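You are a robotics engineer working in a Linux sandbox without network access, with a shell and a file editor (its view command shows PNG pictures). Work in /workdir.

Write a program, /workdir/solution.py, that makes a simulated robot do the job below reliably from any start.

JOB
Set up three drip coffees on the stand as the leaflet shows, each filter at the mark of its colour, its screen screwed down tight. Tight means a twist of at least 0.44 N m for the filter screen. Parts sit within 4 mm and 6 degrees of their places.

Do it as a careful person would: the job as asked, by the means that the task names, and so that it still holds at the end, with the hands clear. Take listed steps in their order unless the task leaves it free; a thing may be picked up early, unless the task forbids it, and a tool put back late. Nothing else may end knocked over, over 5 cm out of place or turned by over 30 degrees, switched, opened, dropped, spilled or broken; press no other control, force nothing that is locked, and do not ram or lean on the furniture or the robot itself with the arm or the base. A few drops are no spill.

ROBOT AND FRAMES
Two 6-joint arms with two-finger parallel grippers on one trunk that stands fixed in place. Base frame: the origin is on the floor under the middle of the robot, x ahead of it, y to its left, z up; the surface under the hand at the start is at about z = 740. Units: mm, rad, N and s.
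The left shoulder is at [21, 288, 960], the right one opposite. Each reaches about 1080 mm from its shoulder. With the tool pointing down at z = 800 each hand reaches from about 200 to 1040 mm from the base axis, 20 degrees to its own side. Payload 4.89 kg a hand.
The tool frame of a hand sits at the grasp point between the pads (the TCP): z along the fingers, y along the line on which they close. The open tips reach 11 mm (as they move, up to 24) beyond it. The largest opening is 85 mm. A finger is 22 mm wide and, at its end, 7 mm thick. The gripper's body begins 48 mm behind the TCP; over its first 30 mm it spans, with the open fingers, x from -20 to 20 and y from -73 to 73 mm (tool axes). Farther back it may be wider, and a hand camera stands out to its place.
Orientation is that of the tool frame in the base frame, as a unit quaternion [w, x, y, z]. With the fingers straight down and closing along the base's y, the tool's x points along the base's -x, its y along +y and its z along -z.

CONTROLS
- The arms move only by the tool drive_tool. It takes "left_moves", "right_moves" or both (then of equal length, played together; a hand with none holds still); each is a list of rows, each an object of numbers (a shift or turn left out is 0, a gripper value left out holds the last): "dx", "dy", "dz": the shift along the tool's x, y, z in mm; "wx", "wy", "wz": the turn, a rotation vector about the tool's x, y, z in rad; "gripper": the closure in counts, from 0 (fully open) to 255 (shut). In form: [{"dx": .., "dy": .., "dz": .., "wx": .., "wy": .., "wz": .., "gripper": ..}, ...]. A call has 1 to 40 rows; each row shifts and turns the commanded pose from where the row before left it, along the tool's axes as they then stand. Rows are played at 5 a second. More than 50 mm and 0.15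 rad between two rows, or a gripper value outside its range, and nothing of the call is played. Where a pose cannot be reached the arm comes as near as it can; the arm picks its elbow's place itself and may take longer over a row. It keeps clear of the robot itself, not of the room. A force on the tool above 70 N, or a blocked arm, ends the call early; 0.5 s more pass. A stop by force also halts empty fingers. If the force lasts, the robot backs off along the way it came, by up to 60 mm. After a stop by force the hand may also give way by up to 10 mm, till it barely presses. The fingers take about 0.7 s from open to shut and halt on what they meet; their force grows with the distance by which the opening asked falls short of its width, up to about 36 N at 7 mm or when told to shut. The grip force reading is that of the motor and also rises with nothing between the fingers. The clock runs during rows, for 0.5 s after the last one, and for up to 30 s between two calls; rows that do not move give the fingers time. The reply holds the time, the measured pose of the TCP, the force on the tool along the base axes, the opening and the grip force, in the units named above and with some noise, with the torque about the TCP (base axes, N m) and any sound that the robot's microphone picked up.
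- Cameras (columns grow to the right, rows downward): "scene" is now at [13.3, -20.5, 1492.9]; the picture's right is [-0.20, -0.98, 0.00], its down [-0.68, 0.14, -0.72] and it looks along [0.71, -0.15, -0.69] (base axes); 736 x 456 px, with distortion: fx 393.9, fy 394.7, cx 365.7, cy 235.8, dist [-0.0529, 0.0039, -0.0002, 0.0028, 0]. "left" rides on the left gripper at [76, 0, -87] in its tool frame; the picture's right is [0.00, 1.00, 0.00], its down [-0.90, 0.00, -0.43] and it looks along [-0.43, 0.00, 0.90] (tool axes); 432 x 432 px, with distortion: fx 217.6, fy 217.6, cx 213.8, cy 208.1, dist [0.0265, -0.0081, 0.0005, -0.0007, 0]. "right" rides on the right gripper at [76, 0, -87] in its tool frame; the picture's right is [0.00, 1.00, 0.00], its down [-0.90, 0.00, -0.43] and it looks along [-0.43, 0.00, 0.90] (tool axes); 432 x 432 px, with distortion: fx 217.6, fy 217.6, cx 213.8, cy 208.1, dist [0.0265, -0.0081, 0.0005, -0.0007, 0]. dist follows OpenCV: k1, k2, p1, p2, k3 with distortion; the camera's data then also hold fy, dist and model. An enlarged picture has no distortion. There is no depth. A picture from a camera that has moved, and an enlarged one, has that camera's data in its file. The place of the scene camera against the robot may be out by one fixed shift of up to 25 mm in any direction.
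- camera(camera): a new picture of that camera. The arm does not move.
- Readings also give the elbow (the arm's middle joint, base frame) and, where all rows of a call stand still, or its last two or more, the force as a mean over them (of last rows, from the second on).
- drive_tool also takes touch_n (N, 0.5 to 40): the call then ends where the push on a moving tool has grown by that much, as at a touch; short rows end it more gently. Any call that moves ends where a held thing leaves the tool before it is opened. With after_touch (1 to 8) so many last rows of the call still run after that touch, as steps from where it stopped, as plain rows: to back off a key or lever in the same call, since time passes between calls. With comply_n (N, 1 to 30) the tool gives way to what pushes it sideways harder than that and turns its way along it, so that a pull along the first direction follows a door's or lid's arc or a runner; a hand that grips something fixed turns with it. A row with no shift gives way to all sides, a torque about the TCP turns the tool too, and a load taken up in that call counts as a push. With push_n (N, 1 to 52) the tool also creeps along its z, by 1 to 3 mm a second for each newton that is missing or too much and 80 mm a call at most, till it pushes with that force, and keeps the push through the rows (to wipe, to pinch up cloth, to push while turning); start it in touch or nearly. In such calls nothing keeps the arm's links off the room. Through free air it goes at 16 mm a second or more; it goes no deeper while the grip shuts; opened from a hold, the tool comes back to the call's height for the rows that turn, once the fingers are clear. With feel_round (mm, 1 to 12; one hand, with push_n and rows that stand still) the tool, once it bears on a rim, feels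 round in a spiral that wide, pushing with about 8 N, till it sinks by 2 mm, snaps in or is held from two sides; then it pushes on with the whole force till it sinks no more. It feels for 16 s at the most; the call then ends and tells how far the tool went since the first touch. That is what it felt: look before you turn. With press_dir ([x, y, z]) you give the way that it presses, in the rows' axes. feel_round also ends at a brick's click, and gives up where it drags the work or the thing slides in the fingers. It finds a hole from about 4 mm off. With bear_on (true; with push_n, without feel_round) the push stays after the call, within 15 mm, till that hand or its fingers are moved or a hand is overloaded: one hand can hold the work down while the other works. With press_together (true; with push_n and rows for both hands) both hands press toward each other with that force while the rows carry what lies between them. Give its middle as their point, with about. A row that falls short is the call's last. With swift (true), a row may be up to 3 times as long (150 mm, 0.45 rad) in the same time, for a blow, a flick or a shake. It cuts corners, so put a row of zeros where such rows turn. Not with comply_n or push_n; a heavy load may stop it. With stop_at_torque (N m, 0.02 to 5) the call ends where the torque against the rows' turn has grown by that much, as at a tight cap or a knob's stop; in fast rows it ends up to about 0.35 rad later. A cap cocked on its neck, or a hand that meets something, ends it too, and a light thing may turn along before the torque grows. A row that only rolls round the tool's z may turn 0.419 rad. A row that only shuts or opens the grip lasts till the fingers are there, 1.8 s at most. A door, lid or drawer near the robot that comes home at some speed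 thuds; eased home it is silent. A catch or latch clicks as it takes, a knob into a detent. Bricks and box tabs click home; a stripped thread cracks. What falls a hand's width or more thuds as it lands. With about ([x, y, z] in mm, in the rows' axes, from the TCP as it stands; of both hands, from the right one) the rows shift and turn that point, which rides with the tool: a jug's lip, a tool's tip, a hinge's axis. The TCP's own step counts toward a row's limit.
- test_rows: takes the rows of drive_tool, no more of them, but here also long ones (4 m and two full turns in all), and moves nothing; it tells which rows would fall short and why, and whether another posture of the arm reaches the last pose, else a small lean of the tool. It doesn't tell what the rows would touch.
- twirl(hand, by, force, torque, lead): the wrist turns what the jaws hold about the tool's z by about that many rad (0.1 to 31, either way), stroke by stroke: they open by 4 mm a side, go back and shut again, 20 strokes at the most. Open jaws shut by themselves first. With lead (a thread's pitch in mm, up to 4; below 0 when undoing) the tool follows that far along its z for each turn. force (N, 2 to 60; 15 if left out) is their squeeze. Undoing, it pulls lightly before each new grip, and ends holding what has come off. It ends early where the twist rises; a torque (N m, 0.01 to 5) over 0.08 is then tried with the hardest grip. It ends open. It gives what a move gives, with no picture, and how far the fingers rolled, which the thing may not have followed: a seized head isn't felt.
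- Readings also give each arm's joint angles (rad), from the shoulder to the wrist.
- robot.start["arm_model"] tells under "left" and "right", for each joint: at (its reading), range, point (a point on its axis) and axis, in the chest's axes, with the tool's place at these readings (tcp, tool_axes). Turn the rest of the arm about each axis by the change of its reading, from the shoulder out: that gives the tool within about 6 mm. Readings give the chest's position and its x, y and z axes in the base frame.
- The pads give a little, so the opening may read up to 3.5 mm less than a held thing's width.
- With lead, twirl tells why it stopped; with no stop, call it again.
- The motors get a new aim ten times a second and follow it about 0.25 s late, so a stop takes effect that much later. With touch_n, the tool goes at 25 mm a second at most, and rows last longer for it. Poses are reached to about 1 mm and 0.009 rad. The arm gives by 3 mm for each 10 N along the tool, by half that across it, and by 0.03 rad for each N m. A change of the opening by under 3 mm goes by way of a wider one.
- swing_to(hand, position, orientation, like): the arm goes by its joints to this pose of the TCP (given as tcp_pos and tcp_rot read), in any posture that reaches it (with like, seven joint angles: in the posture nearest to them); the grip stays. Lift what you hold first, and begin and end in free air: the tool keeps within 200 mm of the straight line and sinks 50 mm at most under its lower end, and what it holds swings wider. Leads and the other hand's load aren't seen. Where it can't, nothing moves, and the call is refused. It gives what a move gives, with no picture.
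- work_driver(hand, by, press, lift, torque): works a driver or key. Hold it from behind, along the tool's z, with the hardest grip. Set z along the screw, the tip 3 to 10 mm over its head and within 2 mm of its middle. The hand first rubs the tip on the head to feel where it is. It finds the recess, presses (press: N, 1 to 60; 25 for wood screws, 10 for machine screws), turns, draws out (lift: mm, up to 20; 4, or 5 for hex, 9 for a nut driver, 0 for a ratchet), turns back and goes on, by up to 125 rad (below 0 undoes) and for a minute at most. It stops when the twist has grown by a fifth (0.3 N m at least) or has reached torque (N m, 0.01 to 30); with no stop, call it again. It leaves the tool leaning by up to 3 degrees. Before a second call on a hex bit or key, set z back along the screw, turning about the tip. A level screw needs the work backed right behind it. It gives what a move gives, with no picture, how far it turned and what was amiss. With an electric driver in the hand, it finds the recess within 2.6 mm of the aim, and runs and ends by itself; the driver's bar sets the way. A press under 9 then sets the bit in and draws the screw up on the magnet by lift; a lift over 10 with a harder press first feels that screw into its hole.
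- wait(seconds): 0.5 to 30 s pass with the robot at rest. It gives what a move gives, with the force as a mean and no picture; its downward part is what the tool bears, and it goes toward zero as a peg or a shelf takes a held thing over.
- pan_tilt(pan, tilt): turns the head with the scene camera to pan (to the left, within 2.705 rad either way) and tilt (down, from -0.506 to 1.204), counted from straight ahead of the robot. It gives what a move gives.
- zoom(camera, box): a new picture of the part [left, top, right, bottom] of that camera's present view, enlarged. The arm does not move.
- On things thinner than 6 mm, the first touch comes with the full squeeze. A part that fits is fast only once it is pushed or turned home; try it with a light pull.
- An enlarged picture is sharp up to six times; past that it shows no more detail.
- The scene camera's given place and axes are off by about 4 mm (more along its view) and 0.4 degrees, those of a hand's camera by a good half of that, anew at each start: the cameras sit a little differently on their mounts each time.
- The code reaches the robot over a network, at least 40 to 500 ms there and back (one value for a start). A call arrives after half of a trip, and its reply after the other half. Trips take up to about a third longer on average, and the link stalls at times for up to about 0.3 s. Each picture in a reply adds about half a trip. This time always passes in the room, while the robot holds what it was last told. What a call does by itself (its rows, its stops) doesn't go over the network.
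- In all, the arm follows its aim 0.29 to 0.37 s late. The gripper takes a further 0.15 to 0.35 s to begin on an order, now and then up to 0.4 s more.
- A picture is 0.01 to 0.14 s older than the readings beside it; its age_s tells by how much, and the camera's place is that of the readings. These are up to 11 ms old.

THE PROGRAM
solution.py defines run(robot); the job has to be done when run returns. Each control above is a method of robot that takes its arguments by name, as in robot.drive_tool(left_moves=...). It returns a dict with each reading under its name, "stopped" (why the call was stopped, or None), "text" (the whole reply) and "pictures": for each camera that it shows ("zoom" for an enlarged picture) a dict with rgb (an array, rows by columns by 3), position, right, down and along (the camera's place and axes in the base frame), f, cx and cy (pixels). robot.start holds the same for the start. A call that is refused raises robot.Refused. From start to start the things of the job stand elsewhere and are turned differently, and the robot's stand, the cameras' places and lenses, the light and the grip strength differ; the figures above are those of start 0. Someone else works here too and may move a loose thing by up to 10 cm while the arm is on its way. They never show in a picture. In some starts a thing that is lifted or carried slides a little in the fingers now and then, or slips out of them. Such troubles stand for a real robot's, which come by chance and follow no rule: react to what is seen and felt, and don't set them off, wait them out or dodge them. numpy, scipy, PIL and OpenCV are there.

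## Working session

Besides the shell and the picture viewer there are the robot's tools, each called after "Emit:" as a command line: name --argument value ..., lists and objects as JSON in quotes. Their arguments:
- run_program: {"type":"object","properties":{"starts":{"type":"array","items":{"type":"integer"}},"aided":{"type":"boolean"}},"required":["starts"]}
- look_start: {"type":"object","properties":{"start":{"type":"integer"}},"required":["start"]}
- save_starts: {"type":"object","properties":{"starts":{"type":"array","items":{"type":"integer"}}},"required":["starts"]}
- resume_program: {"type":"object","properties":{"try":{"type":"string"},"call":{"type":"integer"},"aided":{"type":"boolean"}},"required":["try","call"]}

Start 0 reads:
t: 0.0
left_tcp_pos: [543.1, 139.1, 1053.5]
left_tcp_rot: [0.0, 0.0, 1.0, 0.0]
left_ft_force: [0.0, -0.5, -0.7]
left_wrist_torque: [0.02, 0.02, 0.01]
left_opening: 85.2
left_finger_force: 0.0
left_joint angles: [0.284, 0.141, 0.0, 1.649, 1.791, 1.571, 0.284]
left_elbow: [113.9, 396.9, 1382.4]
right_tcp_pos: [618.9, -395.3, 997.0]
right_tcp_rot: [0.0, 0.0, 1.0, 0.0]
right_ft_force: [0.6, 0.1, 0.5]
right_wrist_torque: [0.01, -0.01, -0.01]
right_opening: 85.4
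right_finger_force: 0.2
right_joint angles: [-0.197, 0.182, 0.0, 1.752, 1.934, 1.571, -0.197]
right_elbow: [136.4, -429.4, 1377.7]
chest position: [0.1, 0.1, 960.0]
chest axes: [[1.0, 0.0, 0.0], [0.0, 1.0, 0.0], [0.0, 0.0, 1.0]]
head pan, tilt: [-0.202, 0.761]
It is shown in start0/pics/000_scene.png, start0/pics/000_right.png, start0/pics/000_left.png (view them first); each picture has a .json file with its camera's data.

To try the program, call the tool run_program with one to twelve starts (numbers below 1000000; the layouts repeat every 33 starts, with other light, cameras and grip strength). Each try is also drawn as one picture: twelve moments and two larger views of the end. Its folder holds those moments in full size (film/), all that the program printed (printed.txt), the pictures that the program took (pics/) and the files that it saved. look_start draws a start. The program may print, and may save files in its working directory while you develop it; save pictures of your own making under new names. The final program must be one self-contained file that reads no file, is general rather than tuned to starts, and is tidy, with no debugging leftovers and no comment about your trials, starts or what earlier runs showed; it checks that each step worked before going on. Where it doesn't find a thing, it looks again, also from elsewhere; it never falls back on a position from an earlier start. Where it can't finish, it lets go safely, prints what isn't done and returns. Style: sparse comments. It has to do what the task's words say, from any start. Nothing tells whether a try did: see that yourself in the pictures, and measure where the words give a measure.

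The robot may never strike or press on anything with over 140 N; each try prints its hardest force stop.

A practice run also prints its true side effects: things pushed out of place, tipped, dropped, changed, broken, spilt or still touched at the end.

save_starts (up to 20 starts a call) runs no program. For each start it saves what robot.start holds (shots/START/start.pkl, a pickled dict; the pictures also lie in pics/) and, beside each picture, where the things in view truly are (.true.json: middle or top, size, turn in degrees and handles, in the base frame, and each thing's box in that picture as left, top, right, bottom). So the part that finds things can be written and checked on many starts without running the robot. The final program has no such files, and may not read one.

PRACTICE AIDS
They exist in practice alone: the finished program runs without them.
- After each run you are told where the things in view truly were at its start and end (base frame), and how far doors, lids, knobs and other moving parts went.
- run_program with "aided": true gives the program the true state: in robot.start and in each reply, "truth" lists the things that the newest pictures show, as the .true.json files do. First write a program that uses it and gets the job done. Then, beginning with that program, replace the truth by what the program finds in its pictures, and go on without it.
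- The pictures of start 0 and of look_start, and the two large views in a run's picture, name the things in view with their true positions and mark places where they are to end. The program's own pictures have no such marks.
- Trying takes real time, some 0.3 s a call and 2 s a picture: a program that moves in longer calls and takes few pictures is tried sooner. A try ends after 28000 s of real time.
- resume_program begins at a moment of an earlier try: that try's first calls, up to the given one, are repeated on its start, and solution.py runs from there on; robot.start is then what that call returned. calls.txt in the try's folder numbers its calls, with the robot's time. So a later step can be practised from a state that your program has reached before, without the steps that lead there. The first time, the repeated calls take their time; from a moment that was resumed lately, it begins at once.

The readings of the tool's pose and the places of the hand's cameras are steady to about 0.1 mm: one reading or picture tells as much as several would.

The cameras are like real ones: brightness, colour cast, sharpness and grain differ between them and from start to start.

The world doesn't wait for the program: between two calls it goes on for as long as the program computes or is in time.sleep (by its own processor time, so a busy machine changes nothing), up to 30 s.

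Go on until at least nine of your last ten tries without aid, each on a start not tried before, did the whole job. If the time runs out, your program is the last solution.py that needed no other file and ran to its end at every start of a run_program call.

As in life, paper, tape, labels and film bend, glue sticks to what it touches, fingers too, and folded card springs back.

```bash
cd /workdir; ls -laR . | head -50; cat start0/pics/*.json; nproc; free -g; python3 -V
```

```text
.:
total 16
drwxr-xr-x  4 agent agent 4096 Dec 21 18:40 .
drwxr-xr-x 22 root  root  4096 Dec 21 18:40 ..
drwxr-xr-x  2 agent agent 4096 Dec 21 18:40 pics
drwxr-xr-x  3 agent agent 4096 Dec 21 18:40 start0

./pics:
total 8
drwxr-xr-x 2 agent agent 4096 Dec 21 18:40 .
drwxr-xr-x 4 agent agent 4096 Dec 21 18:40 ..

./start0:
total 12
drwxr-xr-x 3 agent agent 4096 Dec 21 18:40 .
drwxr-xr-x 4 agent agent 4096 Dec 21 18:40 ..
drwxr-xr-x 2 agent agent 4096 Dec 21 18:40 pics

./start0/pics:
total 988
drwxr-xr-x 2 agent agent   4096 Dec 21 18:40 .
drwxr-xr-x 3 agent agent   4096 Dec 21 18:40 ..
-rw-r--r-- 1 agent agent    269 Jan  1  1970 000_left.json
-rw-r--r-- 1 agent agent 255464 Jan  1  1970 000_left.png
-rw-r--r-- 1 agent agent    273 Jan  1  1970 000_right.json
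-rw-r--r-- 1 agent agent 252617 Jan  1  1970 000_right.png
-rw-r--r-- 1 agent agent    274 Jan  1  1970 000_scene.json
-rw-r--r-- 1 agent agent 476282 Jan  1  1970 000_scene.png
{"position": [467.1, 139.1, 1140.2], "right": [-0.0001, 1.0, 0.0002], "down": [0.9036, 0.0, 0.4284], "along": [0.4284, 0.0002, -0.9036], "f": 217.6, "cx": 213.8, "cy": 208.1, "fy": 217.6, "dist": [0.0265, -0.0081, 0.0005, -0.0007, 0], "model": "radial", "age_s": 0.046}{"position": [543.5, -395.7, 1084.4], "right": [0.0002, 1.0, 0.0005], "down": [0.9037, -0.0004, 0.4281], "along": [0.4281, 0.0003, -0.9037], "f": 217.6, "cx": 213.8, "cy": 208.1, "fy": 217.6, "dist": [0.0265, -0.0081, 0.0005, -0.0007, 0], "model": "radial", "age_s": 0.039}{"position": [13.3, -20.5, 1492.9], "right": [-0.2016, -0.9795, 0.0], "down": [-0.6757, 0.1391, -0.7239], "along": [0.709, -0.1459, -0.6899], "f": 393.9, "cx": 365.7, "cy": 235.8, "fy": 394.7, "dist": [-0.0529, 0.0039, -0.0002, 0.0028, 0], "model": "radial", "age_s": 0.038}2
               total        used        free      shared  buff/cache   available
Mem:               3           0           3           0           0           3
Swap:              0           0           0
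Python 3.13.15
```

View /workdir/start0/pics/000_scene.png

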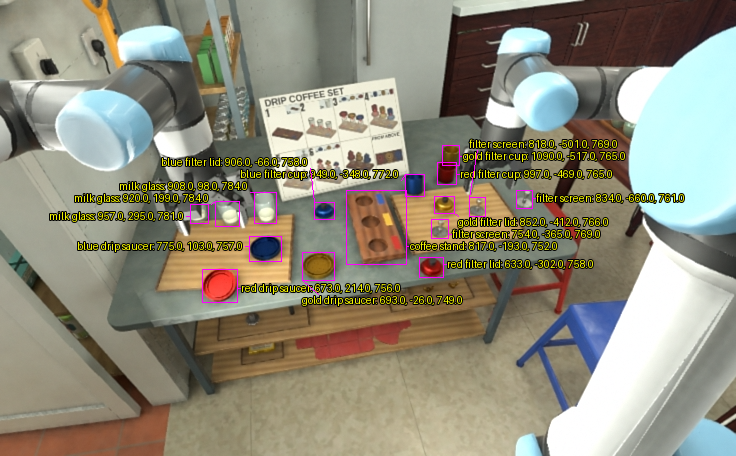

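View /workdir/start0/pics/000_right.png

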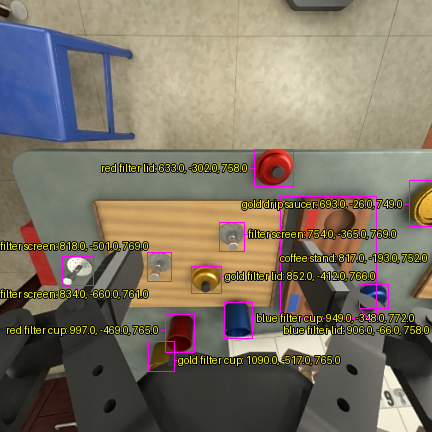

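View /workdir/start0/pics/000_left.png

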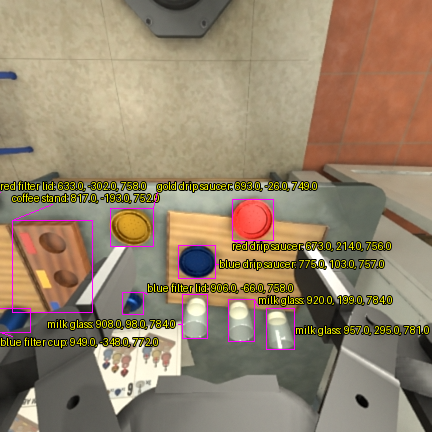

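Emit:
save_starts --starts '[0,1,2,3,4,5,6,7,8,9,10,11,12,13,14,15,16,17,18,19]'

```text
shots/0: start.pkl, pics/000_scene.true.json, pics/000_right.true.json, pics/000_left.true.json
shots/1: start.pkl, pics/000_scene.true.json, pics/000_right.true.json, pics/000_left.true.json
shots/2: start.pkl, pics/000_scene.true.json, pics/000_right.true.json, pics/000_left.true.json
shots/3: start.pkl, pics/000_scene.true.json, pics/000_right.true.json, pics/000_left.true.json
shots/4: start.pkl, pics/000_scene.true.json, pics/000_right.true.json, pics/000_left.true.json
shots/5: start.pkl, pics/000_scene.true.json, pics/000_right.true.json, pics/000_left.true.json
shots/6: start.pkl, pics/000_scene.true.json, pics/000_right.true.json, pics/000_left.true.json
shots/7: start.pkl, pics/000_scene.true.json, pics/000_right.true.json, pics/000_left.true.json
shots/8: start.pkl, pics/000_scene.true.json, pics/000_right.true.json, pics/000_left.true.json
shots/9: start.pkl, pics/000_scene.true.json, pics/000_right.true.json, pics/000_left.true.json
shots/10: start.pkl, pics/000_scene.true.json, pics/000_right.true.json, pics/000_left.true.json
shots/11: start.pkl, pics/000_scene.true.json, pics/000_right.true.json, pics/000_left.true.json
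shots/12: start.pkl, pics/000_scene.true.json, pics/000_right.true.json, pics/000_left.true.json
shots/13: start.pkl, pics/000_scene.true.json, pics/000_right.true.json, pics/000_left.true.json
shots/14: start.pkl, pics/000_scene.true.json, pics/000_right.true.json, pics/000_left.true.json
shots/15: start.pkl, pics/000_scene.true.json, pics/000_right.true.json, pics/000_left.true.json
shots/16: start.pkl, pics/000_scene.true.json, pics/000_right.true.json, pics/000_left.true.json
shots/17: start.pkl, pics/000_scene.true.json, pics/000_right.true.json, pics/000_left.true.json
shots/18: start.pkl, pics/000_scene.true.json, pics/000_right.true.json, pics/000_left.true.json
shots/19: start.pkl, pics/000_scene.true.json, pics/000_right.true.json, pics/000_left.true.json
```

```bash
cd /workdir; cat > solution.py <<'E'
import numpy as np, json
from PIL import Image
def run(robot):
    s = robot.start
    print({k:(v if k!='pictures' else {c:{kk:vv for kk,vv in p.items() if kk!='rgb'} for c,p in v.items()}) for k,v in s.items()})
    for i,b in enumerate([[250,70,420,200],[255,85,340,150],[325,75,410,140],[265,140,350,200],[330,130,415,190],[335,180,420,270],[400,140,480,240],[180,180,300,310]]):
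        r = robot.zoom(camera='scene', box=b)
        p = r['pictures']['zoom']
        print({k:v for k,v in p.items() if k!='rgb'}, p['rgb'].shape)
        print(r['text'])
E
```

```text
(no output)
```

Emit:
run_program --starts '[0]' --aided true

```text
start 0: the program ran to its end; ended at 2 s after 8 calls; force stops 0; side effects: none; picture: runs/002_start0/film.png
truly, at the start (base frame, mm): coffee stand middle [817.0, -193.0, 752.0], turned 0.0 degrees; milk glass middle [957.0, 295.0, 781.0], turned 177.0 degrees; red drip saucer middle [673.0, 214.0, 756.0], turned -101.0 degrees; red filter cup middle [997.0, -469.0, 765.0], turned -100.0 degrees; red filter lid middle [633.0, -302.0, 758.0], turned 63.0 degrees; milk glass middle [920.0, 199.0, 784.0], turned -130.0 degrees; gold drip saucer middle [693.0, -26.0, 749.0], turned 126.0 degrees; gold filter cup middle [1090.0, -517.0, 765.0], turned -63.0 degrees; gold filter lid middle [852.0, -412.0, 766.0], turned 165.0 degrees; milk glass middle [908.0, 98.0, 784.0], turned 109.0 degrees; blue drip saucer middle [775.0, 103.0, 757.0], turned -171.0 degrees; blue filter cup middle [949.0, -348.0, 772.0], turned -90.0 degrees; blue filter lid middle [906.0, -66.0, 758.0], turned 36.0 degrees; filter screen middle [754.0, -365.0, 769.0], turned -166.0 degrees; filter screen middle [818.0, -501.0, 769.0], turned -89.0 degrees; filter screen middle [834.0, -660.0, 761.0], turned -152.0 degrees
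truly, at the end (base frame, mm): coffee stand middle [817.0, -193.0, 752.0], turned 0.0 degrees; milk glass middle [957.0, 295.0, 781.0], turned 177.0 degrees; red drip saucer middle [673.0, 214.0, 756.0], turned -101.0 degrees; red filter cup middle [997.0, -469.0, 765.0], turned -100.0 degrees; red filter lid middle [633.0, -302.0, 758.0], turned 63.0 degrees; milk glass middle [920.0, 199.0, 784.0], turned -130.0 degrees; gold drip saucer middle [693.0, -26.0, 749.0], turned 126.0 degrees; gold filter cup middle [1090.0, -517.0, 765.0], turned -63.0 degrees; gold filter lid middle [852.0, -412.0, 766.0], turned 165.0 degrees; milk glass middle [908.0, 98.0, 784.0], turned 109.0 degrees; blue drip saucer middle [775.0, 103.0, 757.0], turned -171.0 degrees; blue filter cup middle [949.0, -348.0, 772.0], turned -90.0 degrees; blue filter lid middle [906.0, -66.0, 758.0], turned 36.0 degrees; filter screen middle [754.0, -365.0, 769.0], turned -166.0 degrees; filter screen middle [818.0, -501.0, 769.0], turned -89.0 degrees; filter screen middle [834.0, -660.0, 761.0], turned -152.0 degrees
e, False, False, False, False, False], 'tcp': [618.9, -395.3, 37.0], 'tool_axes': [[-1.0, 0.0, 0.0], [0.0, 1.0, 0.0], [0.0, 0.0, -1.0]]}}}
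{'position': array([  13.4,  -20.5, 1492.9]), 'right': array([-0.2016, -0.9795,  0.    ]), 'down': array([-0.6757,  0.1391, -0.7239]), 'along': array([ 0.709 , -0.1459, -0.6899]), 'f': 1352.9, 'cx': 476.5, 'cy': 577.1, 'age_s': 0.045} (454, 736, 3)
3.43 times; it has an f, cx and cy of its own
{'position': array([  13.4,  -20.5, 1492.9]), 'right': array([-0.2016, -0.9795,  0.    ]), 'down': array([-0.6757,  0.1391, -0.7239]), 'along': array([ 0.709 , -0.1459, -0.6899]), 'f': 2687.6, 'cx': 839.7, 'cy': 1040.5, 'age_s': 0.034} (454, 736, 3)
6.82 times; it has an f, cx and cy of its own
{'position': array([  13.3,  -20.5, 1492.9]), 'right': array([-0.2016, -0.9795,  0.    ]), 'down': array([-0.6757,  0.1391, -0.7239]), 'along': array([ 0.709 , -0.1459, -0.6899]), 'f': 2705.8, 'cx': 356.9, 'cy': 1113.2, 'age_s': 0.033} (454, 736, 3)
6.87 times; it has an f, cx and cy of its own
{'position': array([  13.4,  -20.5, 1492.9]), 'right': array([-0.2016, -0.9795,  0.    ]), 'down': array([-0.6757,  0.1391, -0.7239]), 'along': array([ 0.709 , -0.1459, -0.6899]), 'f': 2953.2, 'cx': 807.9, 'cy': 722.4, 'age_s': 0.022} (454, 736, 3)
7.50 times; it has an f, cx and cy of its own
{'position': array([  13.4,  -20.5, 1492.9]), 'right': array([-0.2016, -0.9795,  0.    ]), 'down': array([-0.6757,  0.1391, -0.7239]), 'along': array([ 0.709 , -0.1459, -0.6899]), 'f': 2970.7, 'cx': 317.3, 'cy': 799.5, 'age_s': 0.045} (454, 736, 3)
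7.54 times; it has an f, cx and cy of its own
{'position': array([  13.4,  -20.5, 1492.9]), 'right': array([-0.2016, -0.9795,  0.    ]), 'down': array([-0.6757,  0.1391, -0.7239]), 'along': array([ 0.709 , -0.1459, -0.6899]), 'f': 1990.3, 'cx': 308.3, 'cy': 281.7, 'age_s': 0.034} (454, 736, 3)
5.05 times; it has an f, cx and cy of its own
{'position': array([  13.4,  -20.5, 1492.9]), 'right': array([-0.2016, -0.9795,  0.    ]), 'down': array([-0.6757,  0.1391, -0.7239]), 'along': array([ 0.709 , -0.1459, -0.6899]), 'f': 1783.0, 'cx': 30.5, 'cy': 435.3, 'age_s': 0.043} (454, 736, 3)
4.53 times; it has an f, cx and cy of its own
{'position': array([  13.4,  -20.5, 1492.9]), 'right': array([-0.2016, -0.9795,  0.    ]), 'down': array([-0.6757,  0.1391, -0.7239]), 'along': array([ 0.709 , -0.1459, -0.6899]), 'f': 1356.6, 'cx': 807.1, 'cy': 194.8, 'age_s': 0.022} (454, 736, 3)
3.44 times; it has an f, cx and cy of its own
```

```bash
cd /workdir; ls -R runs | head -50; head -c 6000 runs/002_start0/printed.txt; cat shots/0/pics/000_scene.true.json
```

```text
runs:
002_start0

runs/002_start0:
calls.txt
film
film.png
pics
printed.txt
solution.py

runs/002_start0/film:
00_0s.png
01_0s.png
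02_0s.png
03_0s.png
04_0s.png
05_0s.png
06_2s.png
07_2s.png
08_2s.png
09_2s.png
10_2s.png
11_2s.png

runs/002_start0/pics:
000_left.json
000_left.png
000_right.json
000_right.png
000_scene.json
000_scene.png
001_zoom.json
001_zoom.png
002_zoom.json
002_zoom.png
003_zoom.json
003_zoom.png
004_zoom.json
004_zoom.png
005_zoom.json
005_zoom.png
006_zoom.json
006_zoom.png
007_zoom.json
007_zoom.png
008_zoom.json
008_zoom.png
{'stopped': None, 'text': 't: 0.0\nleft_tcp_pos: [543.1, 139.1, 1053.5]\nleft_tcp_rot: [0.0, 0.0, 1.0, 0.0]\nleft_ft_force: [0.0, -0.5, -0.7]\nleft_wrist_torque: [0.02, 0.02, 0.01]\nleft_opening: 85.2\nleft_finger_force: 0.0\nleft_joint angles: [0.284, 0.141, 0.0, 1.649, 1.791, 1.571, 0.284]\nleft_elbow: [113.9, 396.9, 1382.4]\nright_tcp_pos: [618.9, -395.3, 997.0]\nright_tcp_rot: [0.0, 0.0, 1.0, 0.0]\nright_ft_force: [0.6, 0.1, 0.5]\nright_wrist_torque: [0.01, -0.01, -0.01]\nright_opening: 85.4\nright_finger_force: 0.2\nright_joint angles: [-0.197, 0.182, 0.0, 1.752, 1.934, 1.571, -0.197]\nright_elbow: [136.4, -429.4, 1377.7]\nchest position: [0.1, 0.1, 960.0]\nchest axes: [[1.0, 0.0, 0.0], [0.0, 1.0, 0.0], [0.0, 0.0, 1.0]]\nhead pan, tilt: [-0.202, 0.761]', 't': 0.0, 'left_tcp_pos': [543.1, 139.1, 1053.5], 'left_tcp_rot': [0.0, 0.0, 1.0, 0.0], 'left_ft_force': [0.0, -0.5, -0.7], 'left_wrist_torque': [0.02, 0.02, 0.01], 'left_opening': 85.2, 'left_finger_force': 0.0, 'left_joint angles': [0.284, 0.141, 0.0, 1.649, 1.791, 1.571, 0.284], 'left_elbow': [113.9, 396.9, 1382.4], 'right_tcp_pos': [618.9, -395.3, 997.0], 'right_tcp_rot': [0.0, 0.0, 1.0, 0.0], 'right_ft_force': [0.6, 0.1, 0.5], 'right_wrist_torque': [0.01, -0.01, -0.01], 'right_opening': 85.4, 'right_finger_force': 0.2, 'right_joint angles': [-0.197, 0.182, 0.0, 1.752, 1.934, 1.571, -0.197], 'right_elbow':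 [136.4, -429.4, 1377.7], 'chest position': [0.1, 0.1, 960.0], 'chest axes': [[1.0, 0.0, 0.0], [0.0, 1.0, 0.0], [0.0, 0.0, 1.0]], 'head pan, tilt': [-0.202, 0.761], 'truth': [{'name': 'coffee stand', 'centre': [817.0, -193.0, 752.0], 'size': [270.0, 110.0, 24.0], 'yaw': 0.0, 'tilt': 0, 'foot_top_z': [740.0, 764.0]}, {'name': 'milk glass', 'centre': [957.0, 295.0, 781.0], 'size': [56.0, 56.0, 72.0], 'yaw': 177.0, 'tilt': 14, 'foot_top_z': [738.0, 823.0]}, {'name': 'red drip saucer', 'centre': [673.0, 214.0, 756.0], 'size': [80.0, 80.0, 19.0], 'yaw': -101.0, 'tilt': 20, 'foot_top_z': [732.0, 780.0]}, {'name': 'red filter cup', 'centre': [997.0, -469.0, 765.0], 'size': [56.0, 56.0, 50.0], 'yaw': -100.0, 'tilt': 0, 'foot_top_z': [740.0, 790.0]}, {'name': 'red filter lid', 'centre': [633.0, -302.0, 758.0], 'size': [59.0, 56.0, 36.0], 'yaw': 63.0, 'tilt': 0, 'foot_top_z': [740.0, 776.0]}, {'name': 'milk glass', 'centre': [920.0, 199.0, 784.0], 'size': [56.0, 56.0, 72.0], 'yaw': -130.0, 'tilt': 0, 'foot_top_z': [748.0, 820.0]}, {'name': 'gold drip saucer', 'centre': [693.0, -26.0, 749.0], 'size': [80.0, 80.0, 19.0], 'yaw': 126.0, 'tilt': 0, 'foot_top_z': [740.0, 759.0]}, {'name': 'gold filter cup', 'centre': [1090.0, -517.0, 765.0], 'size': [56.0, 56.0, 50.0], 'yaw': -63.0, 'tilt': 0, 'foot_top_z': [740.0, 790.0]}, {'name': 'gold filter lid', 'centre': [852.0, -412.0, 766.0], 'size': [59.0, 56.0, 36.0], 'yaw': 165.0, 'tilt': 0, 'foot_top_z': [748.0, 784.0]}, {'name': 'milk glass', 'centre': [908.0, 98.0, 784.0], 'size': [56.0, 56.0, 72.0], 'yaw': 109.0, 'tilt': 0, 'foot_top_z': [748.0, 820.0]}, {'name': 'blue drip saucer', 'centre': [775.0, 103.0, 757.0], 'size': [80.0, 80.0, 19.0], 'yaw': -171.0, 'tilt': 0, 'foot_top_z': [748.0, 767.0]}, {'name': 'blue filter cup', 'centre': [949.0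, -348.0, 772.0], 'size': [56.0, 56.0, 50.0], 'yaw': -90.0, 'tilt': 17, 'foot_top_z': [739.0, 804.0]}, {'name': 'blue filter lid', 'centre': [906.0, -66.0, 758.0], 'size': [59.0, 56.0, 36.0], 'yaw': 36.0, 'tilt': 0, 'foot_top_z': [740.0, 776.0]}, {'name': 'filter screen', 'centre': [754.0, -365.0, 769.0], 'size': [46.0, 44.0, 42.0], 'yaw': -166.0, 'tilt': 0, 'foot_top_z': [748.0, 790.0]}, {'name': 'filter screen', 'centre': [818.0, -501.0, 769.0], 'size': [46.0, 44.0, 42.0], 'yaw': -89.0, 'tilt': 0, 'foot_top_z': [748.0, 790.0]}, {'name': 'filter screen', 'centre': [834.0, -660.0, 761.0], 'size': [46.0, 44.0, 42.0], 'yaw': -152.0, 'tilt': 0, 'foot_top_z': [740.0, 782.0]}], 'pictures': {'scene': {'position': array([  13.3,  -20.5, 1492.9]), 'right': array([-0.2016, -0.9795,  0.    ]), 'down': array([-0.6757,  0.1391, -0.7239]), 'along': array([ 0.709 , -0.1459, -0.6899]), 'f': 393.9, 'cx': 365.7, 'cy': 235.8, 'fy': 394.7, 'dist': array([-0.0529,  0.0039, -0.0002,  0.0028,  0.    ]), 'model': 'radial', 'age_s': 0.038}, 'right': {'position': array([ 543.5, -395.7, 1084.4]), 'right': array([2.e-04, 1.e+00, 5.e-04]), 'down': array([ 9.037e-01, -4.000e-04,  4.281e-01]), 'along': array([ 4.281e-01,  3.000e-04, -9.037e-01]), 'f': 217.6, 'cx': 213.8, 'cy': 208.1, 'fy': 217.6, 'dist': array([ 0.0265, -0.0081,  0.0005, -0.0007,  0.    ]), 'model': 'radial', 'age_s': 0.039}, 'left': {'position': array([ 467.1,  139.1, 1140.2]), 'right': array([-1.e-04,  1.e+00,  2.e-04]), 'down': array([0.9036, 0.    , 0.4284]), 'along': array([ 4.284e-01,  2.000e-04, -9.036e-01]), 'f': 217.6, 'cx': 213.8, 'cy': 208.1, 'fy': 217.6, 'dist': array([ 0.0265, -0.0081,  0.0005, -0.0007,  0.    ]), 'model': 'radial', 'age_s': 0.046}}, 'arm_model': {'left': {'at': [0.28414, 0.14085, 0.0, 1.64969, 1.79088,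 1.57062, 0.28431], 'range': [[-2.96706, 2.96706], [-1.65806, 1.95477], [0.0, 0.0], [0.03491, 2.86234], [-1.15192, 4.76475], [-2.96706, 2.96706], [-3.05433, 3.05433]], 'point': [[60.0, 420.0, 0.0], [21.3, 287.5, 0.0], [21.3, 287.5, 0.0], [115.3, 396.5, 420.8], [482.6, 289.3, 335.4], [446.9, 167.4, 335.4], [543.0, 139.3, 235.4]], 'axis': [[0.0, 0.0, -1.0], [0.2804, 0.9599, 0.0], [0.0, 0.0, 0.0], [0.2804, 0.9599, 0.0], [-0.2804, -0.9599, 0.0], [0.9599, -0.2804, 0.0003], [-0.0003, 0.0003, 1.0]], 'slides': [False, False, False, False, False, False, False], 'tcp': [543.0, 139.3, 93.4], 'tool_axes': [[-1.0, -0.0002, -0.0003], [-0.0002, 1.0, -0.0003], [0.0003, -0.0003, -1.0]]}, 'right': {'at': [-0.19775, 0.18117, 0.0, 1.75196, 1.9333, 1.5708, -0.19775], 'range': [[-2.96706, 2.96706], [-1.65806, 1.95477], [0.0, 0.0], [0.03491, 2.86234], [-1.15192, 4.76475], [-2.96706, 2.96706], [-3.05433, 3.05433]], 'point': [[60.0, -420.0, 0.0], [87.1, -284.7, 0.0], [87.1, -284.7, 0.0], [136.5, -428.2, 418.0], [495.{"time_s": 0.0, "things": [{"name": "coffee stand", "centre": [817.0, -193.0, 752.0], "size": [270.0, 110.0, 24.0], "yaw": 0.0, "tilt": 0, "foot_top_z": [740.0, 764.0], "box": [346, 190, 406, 264]}, {"name": "milk glass", "centre": [957.0, 295.0, 781.0], "size": [56.0, 56.0, 72.0], "yaw": 177.0, "tilt": 14, "foot_top_z": [738.0, 823.0], "box": [190, 204, 208, 223]}, {"name": "red drip saucer", "centre": [673.0, 214.0, 756.0], "size": [80.0, 80.0, 19.0], "yaw": -101.0, "tilt": 20, "foot_top_z": [732.0, 780.0], "box": [202, 269, 237, 302]}, {"name": "red filter cup", "centre": [997.0, -469.0, 765.0], "size": [56.0, 56.0, 50.0], "yaw": -100.0, "tilt": 0, "foot_top_z": [740.0, 790.0], "box": [437, 162, 456, 184]}, {"name": "red filter lid", "centre": [633.0, -302.0, 758.0], "size": [59.0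, 56.0, 36.0], "yaw": 63.0, "tilt": 0, "foot_top_z": [740.0, 776.0], "box": [419, 257, 443, 277]}, {"name": "milk glass", "centre": [920.0, 199.0, 784.0], "size": [56.0, 56.0, 72.0], "yaw": -130.0, "tilt": 0, "foot_top_z": [748.0, 820.0], "box": [215, 201, 239, 226]}, {"name": "gold drip saucer", "centre": [693.0, -26.0, 749.0], "size": [80.0, 80.0, 19.0], "yaw": 126.0, "tilt": 0, "foot_top_z": [740.0, 759.0], "box": [302, 252, 334, 280]}, {"name": "gold filter cup", "centre": [1090.0, -517.0, 765.0], "size": [56.0, 56.0, 50.0], "yaw": -63.0, "tilt": 0, "foot_top_z": [740.0, 790.0], "box": [442, 145, 459, 165]}, {"name": "gold filter lid", "centre": [852.0, -412.0, 766.0], "size": [59.0, 56.0, 36.0], "yaw": 165.0, "tilt": 0, "foot_top_z": [748.0, 784.0], "box": [434, 196, 454, 213]}, {"name": "milk glass", "centre": [908.0, 98.0, 784.0], "size": [56.0, 56.0, 72.0], "yaw": 109.0, "tilt": 0, "foot_top_z": [748.0, 820.0], "box": [254, 192, 276, 223]}, {"name": "blue drip saucer", "centre": [775.0, 103.0, 757.0], "size": [80.0, 80.0, 19.0], "yaw": -171.0, "tilt": 0, "foot_top_z": [748.0, 767.0], "box": [249, 236, 281, 261]}, {"name": "blue filter cup", "centre": [949.0, -348.0, 772.0], "size": [56.0, 56.0, 50.0], "yaw": -90.0, "tilt": 17, "foot_top_z": [739.0, 804.0], "box": [405, 174, 424, 196]}, {"name": "blue filter lid", "centre": [906.0, -66.0, 758.0], "size": [59.0, 56.0, 36.0], "yaw": 36.0, "tilt": 0, "foot_top_z": [740.0, 776.0], "box": [314, 202, 334, 219]}, {"name": "filter screen", "centre": [754.0, -365.0, 769.0], "size": [46.0, 44.0, 42.0], "yaw": -166.0, "tilt": 0, "foot_top_z": [748.0, 790.0], "box": [431, 219, 448, 238]}, {"name": "filter screen", "centre": [818.0, -501.0, 769.0], "size": [46.0, 44.0, 42.0], "yaw": -89.0, "tilt": 0, "foot_top_z": [748.0, 790.0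], "box": [469, 197, 485, 216]}, {"name": "filter screen", "centre": [834.0, -660.0, 761.0], "size": [46.0, 44.0, 42.0], "yaw": -152.0, "tilt": 0, "foot_top_z": [740.0, 782.0], "box": [516, 190, 532, 208]}]}
```

View /workdir/runs/002_start0/pics/001_zoom.png

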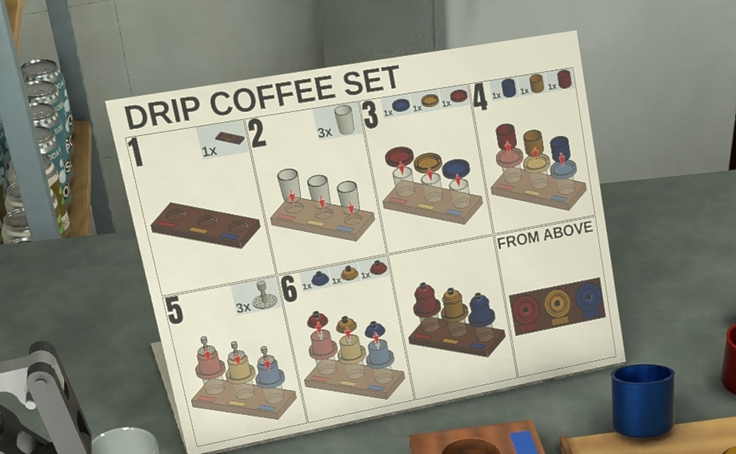

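View /workdir/runs/002_start0/pics/002_zoom.png

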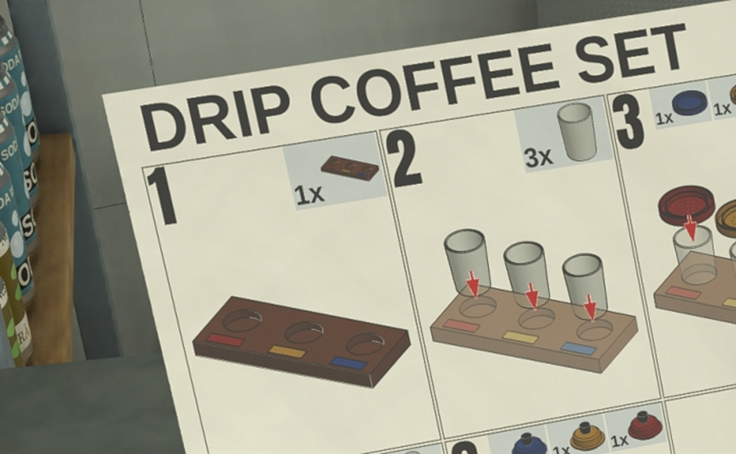

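View /workdir/runs/002_start0/pics/003_zoom.png

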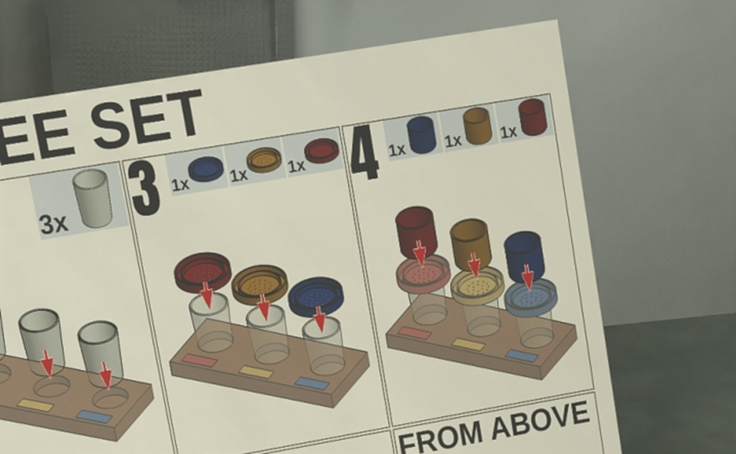

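View /workdir/runs/002_start0/pics/004_zoom.png

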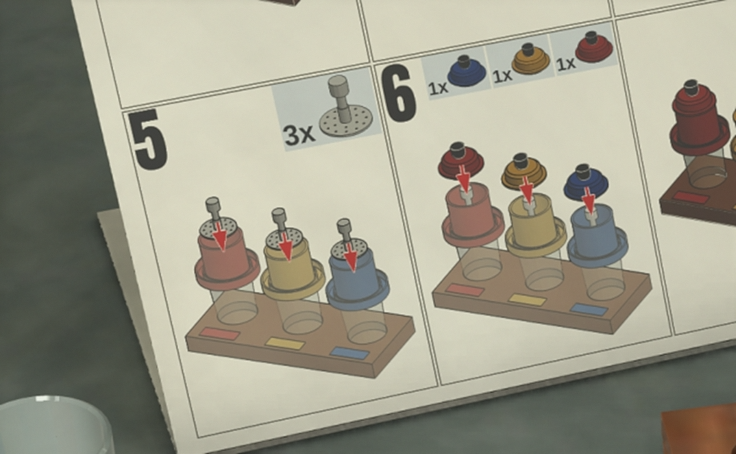

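View /workdir/runs/002_start0/pics/005_zoom.png

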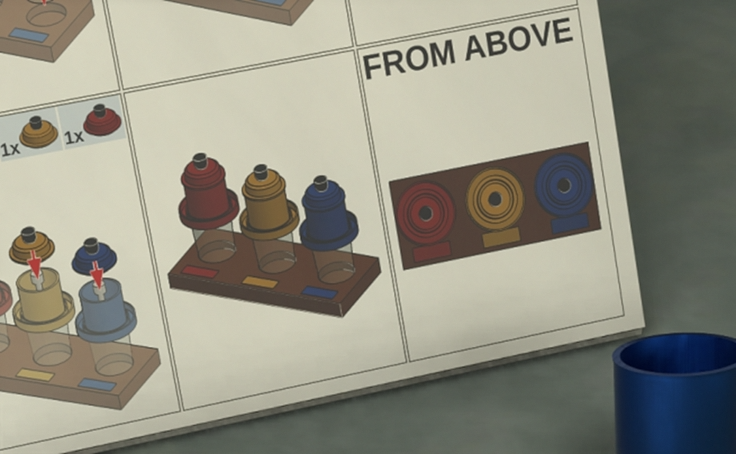

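View /workdir/runs/002_start0/pics/006_zoom.png

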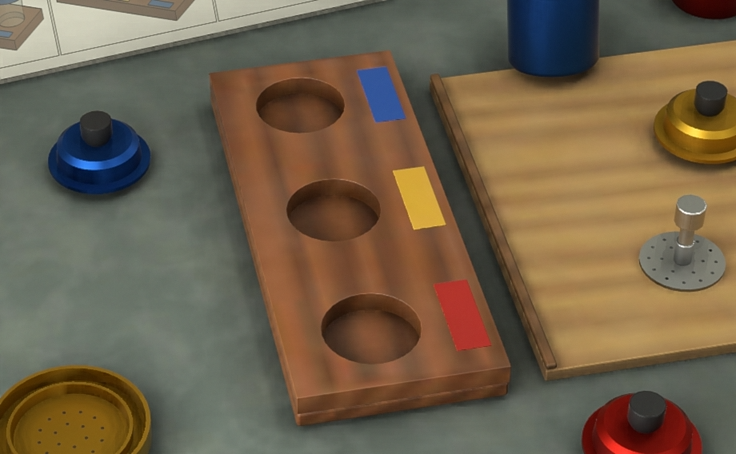

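View /workdir/runs/002_start0/pics/007_zoom.png

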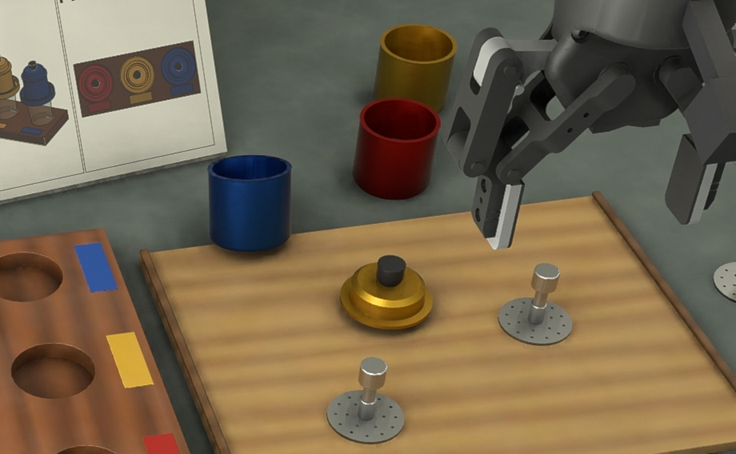

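View /workdir/runs/002_start0/pics/008_zoom.png

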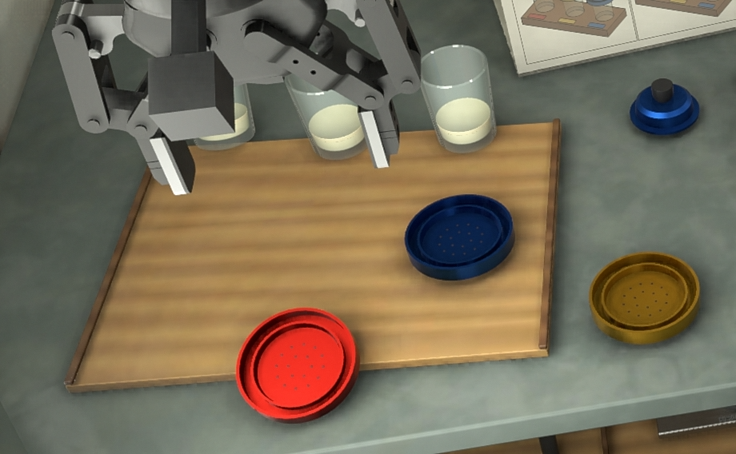

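View /workdir/runs/002_start0/film.png

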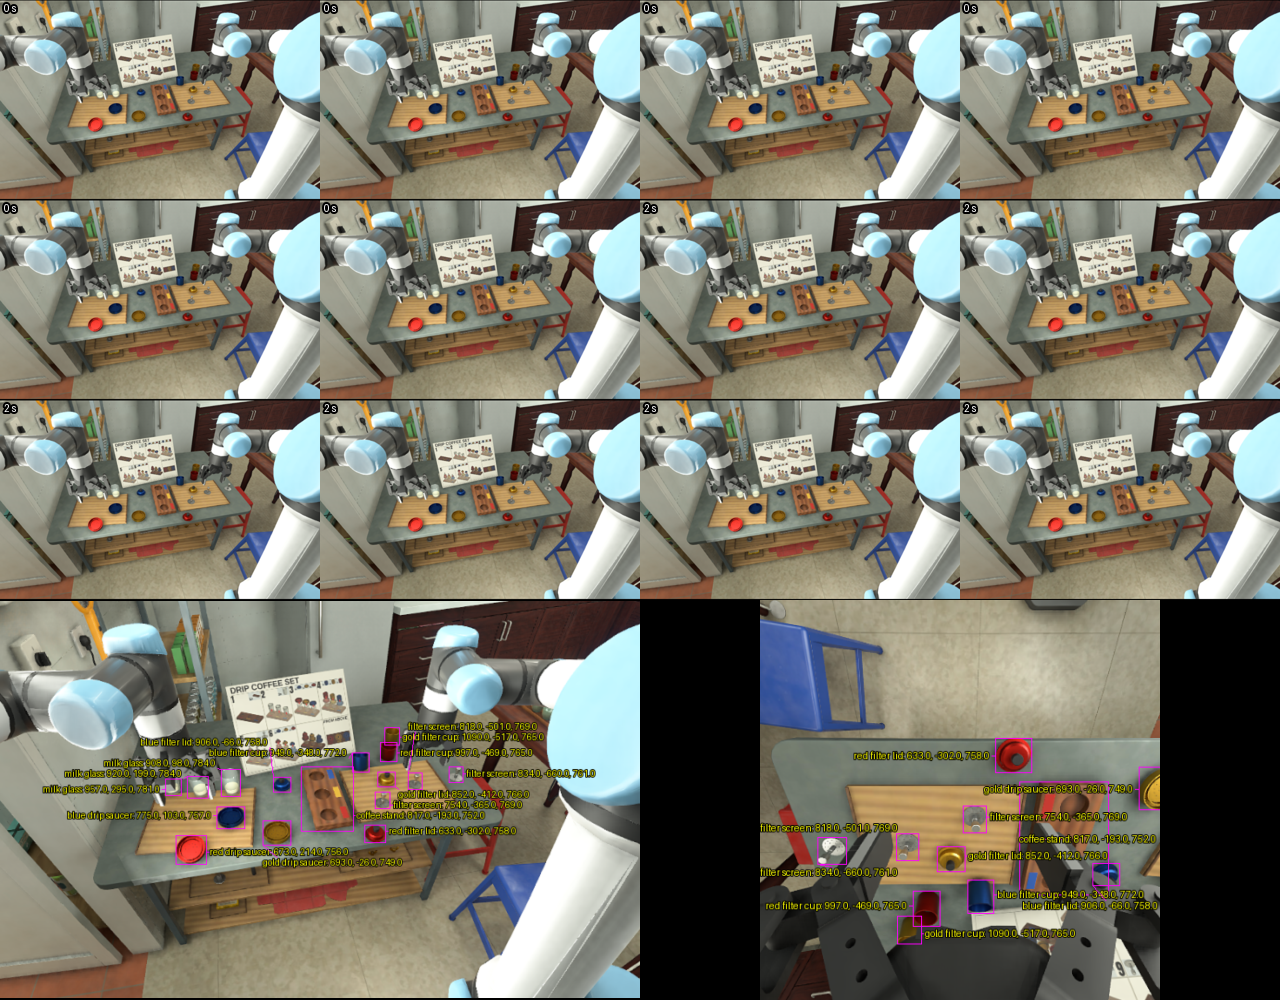

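```bash
cd /workdir; cat > dump.py <<'E'
import json,glob,pickle,sys
import numpy as np
for s in map(int,sys.argv[1:]):
    d=pickle.load(open(f'shots/{s}/start.pkl','rb'))
    th={}
    for c in ['scene','left','right']:
        for t in json.load(open(f'shots/{s}/pics/000_{c}.true.json'))['things']:
            th[(t['name'],tuple(t['centre']))]=t
    print('==',s,len(th),d['left_tcp_pos'],d['right_tcp_pos'],d['head pan, tilt'],d['chest position'],d['pictures']['scene']['position'])
    for k in sorted(th):
        t=th[k]; print('  ',t['name'],t['centre'],t['size'],t['yaw'],t['tilt'],t['foot_top_z'])
E
python3 dump.py 1 2 3 4 5
python3 - <<'E'
from PIL import Image
for k in range(0,20,6):
    im=Image.new('RGB',(736*2,456*3))
    for i in range(6):
        if k+i<20: im.paste(Image.open(f'/workdir/shots/{k+i}/pics/000_scene.png'),((i%2)*736,(i//2)*456))
    im.save(f'/workdir/pics/m{k}.png')
E
```

```text
== 1 16 [548.0, 117.6, 1043.4] [479.6, -371.2, 1032.3] [-0.056, 0.73] [-0.1, -0.1, 960.2] [  17.2   -5.7 1496.2]
   blue drip saucer [755.0, 434.0, 752.0] [80.0, 80.0, 19.0] -90.0 7 [738.0, 766.0]
   blue filter cup [961.0, -344.0, 773.0] [56.0, 56.0, 50.0] -94.0 0 [748.0, 798.0]
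   blue filter lid [718.0, -300.0, 763.0] [59.0, 56.0, 36.0] 0.0 14 [738.0, 788.0]
   coffee stand [827.0, -67.0, 752.0] [270.0, 110.0, 24.0] 39.0 0 [740.0, 764.0]
   filter screen [832.0, -321.0, 769.0] [46.0, 44.0, 42.0] -174.0 0 [748.0, 790.0]
   filter screen [846.0, -444.0, 769.0] [46.0, 44.0, 42.0] 95.0 0 [748.0, 790.0]
   filter screen [858.0, -383.0, 769.0] [46.0, 44.0, 42.0] -89.0 0 [748.0, 790.0]
   gold drip saucer [899.0, 135.0, 757.0] [80.0, 80.0, 19.0] 129.0 0 [748.0, 767.0]
   gold filter cup [1074.0, -369.0, 765.0] [56.0, 56.0, 50.0] -112.0 0 [740.0, 790.0]
   gold filter lid [830.0, -594.0, 758.0] [59.0, 56.0, 36.0] -24.0 0 [740.0, 776.0]
   milk glass [693.0, 183.0, 776.0] [56.0, 56.0, 72.0] 102.0 0 [740.0, 812.0]
   milk glass [962.0, 333.0, 784.0] [56.0, 56.0, 72.0] -32.0 0 [748.0, 820.0]
   milk glass [1032.0, 456.0, 776.0] [56.0, 56.0, 72.0] -135.0 0 [740.0, 812.0]
   red drip saucer [815.0, 245.0, 757.0] [80.0, 80.0, 19.0] -90.0 0 [748.0, 767.0]
   red filter cup [1003.0, -499.0, 770.0] [56.0, 56.0, 50.0] 86.0 12 [739.0, 800.0]
   red filter lid [741.0, -440.0, 766.0] [59.0, 56.0, 36.0] 33.0 0 [748.0, 784.0]
== 2 16 [560.2, 17.5, 1065.3] [628.7, -486.9, 1064.9] [-0.206, 0.737] [-0.0, 0.1, 960.0] [  14.7  -21.  1495.4]
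   blue drip saucer [915.0, 333.0, 752.0] [80.0, 80.0, 19.0] 12.0 7 [737.0, 767.0]
   blue filter cup [665.0, -628.0, 769.0] [56.0, 56.0, 50.0] -135.0 10 [738.0, 800.0]
   blue filter lid [693.0, -357.0, 766.0] [59.0, 56.0, 36.0] -77.0 0 [748.0, 784.0]
   coffee stand [825.0, -170.0, 752.0] [270.0, 110.0, 24.0] -90.0 0 [740.0, 764.0]
   filter screen [791.0, -596.0, 769.0] [46.0, 44.0, 42.0] -85.0 0 [748.0, 790.0]
   filter screen [799.0, -521.0, 769.0] [46.0, 44.0, 42.0] -170.0 0 [748.0, 790.0]
   filter screen [889.0, -350.0, 769.0] [46.0, 44.0, 42.0] 154.0 0 [748.0, 790.0]
   gold drip saucer [793.0, 139.0, 757.0] [80.0, 80.0, 19.0] -71.0 0 [748.0, 767.0]
   gold filter cup [693.0, -95.0, 765.0] [56.0, 56.0, 50.0] -103.0 0 [740.0, 790.0]
   gold filter lid [1014.0, -452.0, 758.0] [59.0, 56.0, 36.0] -21.0 0 [740.0, 776.0]
   milk glass [671.0, 254.0, 780.0] [56.0, 56.0, 72.0] 163.0 14 [737.0, 824.0]
   milk glass [896.0, 45.0, 784.0] [56.0, 56.0, 72.0] 120.0 0 [748.0, 820.0]
   milk glass [1053.0, 185.0, 776.0] [56.0, 56.0, 72.0] -151.0 0 [740.0, 812.0]
   red drip saucer [654.0, 115.0, 750.0] [80.0, 80.0, 19.0] -101.0 1 [740.0, 760.0]
   red filter cup [1054.0, -660.0, 765.0] [56.0, 56.0, 50.0] -1.0 0 [740.0, 790.0]
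   red filter lid [637.0, -512.0, 758.0] [59.0, 56.0, 36.0] 38.0 0 [740.0, 776.0]
== 3 16 [541.4, 144.9, 1070.8] [532.4, -304.0, 1020.5] [-0.176, 0.808] [0.0, -0.1, 960.0] [  10.8  -17.3 1488.3]
   blue drip saucer [940.0, 436.0, 752.0] [80.0, 80.0, 19.0] -91.0 6 [737.0, 766.0]
   blue filter cup [970.0, -380.0, 765.0] [56.0, 56.0, 50.0] 14.0 0 [740.0, 790.0]
   blue filter lid [687.0, 19.0, 758.0] [59.0, 56.0, 36.0] -160.0 0 [740.0, 776.0]
   coffee stand [825.0, -70.0, 752.0] [270.0, 110.0, 24.0] -90.0 0 [740.0, 764.0]
   filter screen [741.0, -493.0, 769.0] [46.0, 44.0, 42.0] -37.0 0 [748.0, 790.0]
   filter screen [809.0, -264.0, 769.0] [46.0, 44.0, 42.0] -78.0 0 [748.0, 790.0]
   filter screen [892.0, -442.0, 769.0] [46.0, 44.0, 42.0] -50.0 0 [748.0, 790.0]
   gold drip saucer [727.0, 353.0, 757.0] [80.0, 80.0, 19.0] 59.0 0 [748.0, 767.0]
   gold filter cup [692.0, -116.0, 765.0] [56.0, 56.0, 50.0] 0.0 0 [740.0, 790.0]
   gold filter lid [689.0, -591.0, 758.0] [59.0, 56.0, 36.0] 6.0 0 [740.0, 776.0]
   milk glass [858.0, 272.0, 784.0] [56.0, 56.0, 72.0] -179.0 0 [748.0, 820.0]
   milk glass [940.0, -12.0, 776.0] [56.0, 56.0, 72.0] 172.0 0 [740.0, 812.0]
   milk glass [1020.0, 222.0, 776.0] [56.0, 56.0, 72.0] 105.0 0 [740.0, 812.0]
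   red drip saucer [739.0, 136.0, 757.0] [80.0, 80.0, 19.0] -174.0 0 [748.0, 767.0]
   red filter cup [650.0, -318.0, 765.0] [56.0, 56.0, 50.0] -58.0 0 [740.0, 790.0]
   red filter lid [707.0, -411.0, 766.0] [59.0, 56.0, 36.0] 77.0 0 [748.0, 784.0]
== 4 16 [558.8, 43.3, 1061.1] [500.0, -388.1, 1024.6] [-0.22, 0.747] [-0.2, 0.1, 960.0] [  13.8  -22.3 1494.4]
   blue drip saucer [738.0, 209.0, 757.0] [80.0, 80.0, 19.0] -37.0 0 [748.0, 767.0]
   blue filter cup [647.0, -557.0, 765.0] [56.0, 56.0, 50.0] 23.0 0 [740.0, 790.0]
   blue filter lid [674.0, -330.0, 763.0] [59.0, 56.0, 36.0] -111.0 13 [737.0, 789.0]
   coffee stand [825.0, -120.0, 752.0] [270.0, 110.0, 24.0] -90.0 0 [740.0, 764.0]
   filter screen [815.0, -330.0, 769.0] [46.0, 44.0, 42.0] -90.0 0 [748.0, 790.0]
   filter screen [827.0, -436.0, 769.0] [46.0, 44.0, 42.0] -111.0 0 [748.0, 790.0]
   filter screen [901.0, -636.0, 761.0] [46.0, 44.0, 42.0] -142.0 0 [740.0, 782.0]
   gold drip saucer [873.0, 183.0, 757.0] [80.0, 80.0, 19.0] -90.0 0 [748.0, 767.0]
   gold filter cup [930.0, -213.0, 765.0] [56.0, 56.0, 50.0] -105.0 0 [740.0, 790.0]
   gold filter lid [667.0, -430.0, 759.0] [59.0, 56.0, 36.0] -129.0 3 [739.0, 779.0]
   milk glass [680.0, -164.0, 776.0] [56.0, 56.0, 72.0] 149.0 0 [740.0, 812.0]
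   milk glass [942.0, -60.0, 776.0] [56.0, 56.0, 72.0] -75.0 0 [740.0, 812.0]
   milk glass [985.0, 354.0, 776.0] [56.0, 56.0, 72.0] -68.0 0 [740.0, 812.0]
   red drip saucer [995.0, 231.0, 749.0] [80.0, 80.0, 19.0] -112.0 0 [740.0, 759.0]
   red filter cup [936.0, -419.0, 773.0] [56.0, 56.0, 50.0] 89.0 0 [748.0, 798.0]
   red filter lid [1043.0, -547.0, 758.0] [59.0, 56.0, 36.0] -103.0 0 [740.0, 776.0]
== 5 16 [543.6, 136.3, 990.2] [561.7, -294.5, 1051.2] [-0.021, 0.744] [-0.0, -0.2, 960.0] [  16.5   -2.1 1494.7]
   blue drip saucer [704.0, 279.0, 750.0] [80.0, 80.0, 19.0] -51.0 1 [739.0, 760.0]
   blue filter cup [707.0, -536.0, 765.0] [56.0, 56.0, 50.0] 130.0 0 [740.0, 790.0]
   blue filter lid [1047.0, -377.0, 758.0] [59.0, 56.0, 36.0] 7.0 0 [740.0, 776.0]
   coffee stand [796.0, -75.0, 752.0] [270.0, 110.0, 24.0] 137.0 0 [740.0, 764.0]
   filter screen [837.0, -314.0, 769.0] [46.0, 44.0, 42.0] 162.0 0 [748.0, 790.0]
   filter screen [897.0, -573.0, 761.0] [46.0, 44.0, 42.0] 109.0 0 [740.0, 782.0]
   filter screen [904.0, -397.0, 769.0] [46.0, 44.0, 42.0] 141.0 0 [748.0, 790.0]
   gold drip saucer [952.0, 274.0, 757.0] [80.0, 80.0, 19.0] -120.0 0 [748.0, 767.0]
   gold filter cup [940.0, -297.0, 773.0] [56.0, 56.0, 50.0] 102.0 0 [748.0, 798.0]
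   gold filter lid [697.0, -331.0, 758.0] [59.0, 56.0, 36.0] 68.0 0 [740.0, 776.0]
   milk glass [757.0, 456.0, 776.0] [56.0, 56.0, 72.0] -117.0 0 [740.0, 812.0]
   milk glass [899.0, 458.0, 776.0] [56.0, 56.0, 72.0] -57.0 0 [740.0, 812.0]
   milk glass [917.0, 162.0, 784.0] [56.0, 56.0, 72.0] 125.0 0 [748.0, 820.0]
   red drip saucer [815.0, 245.0, 757.0] [80.0, 80.0, 19.0] -90.0 0 [748.0, 767.0]
   red filter cup [908.0, -489.0, 773.0] [56.0, 56.0, 50.0] -96.0 0 [748.0, 798.0]
   red filter lid [815.0, -456.0, 766.0] [59.0, 56.0, 36.0] -7.0 0 [748.0, 784.0]
```

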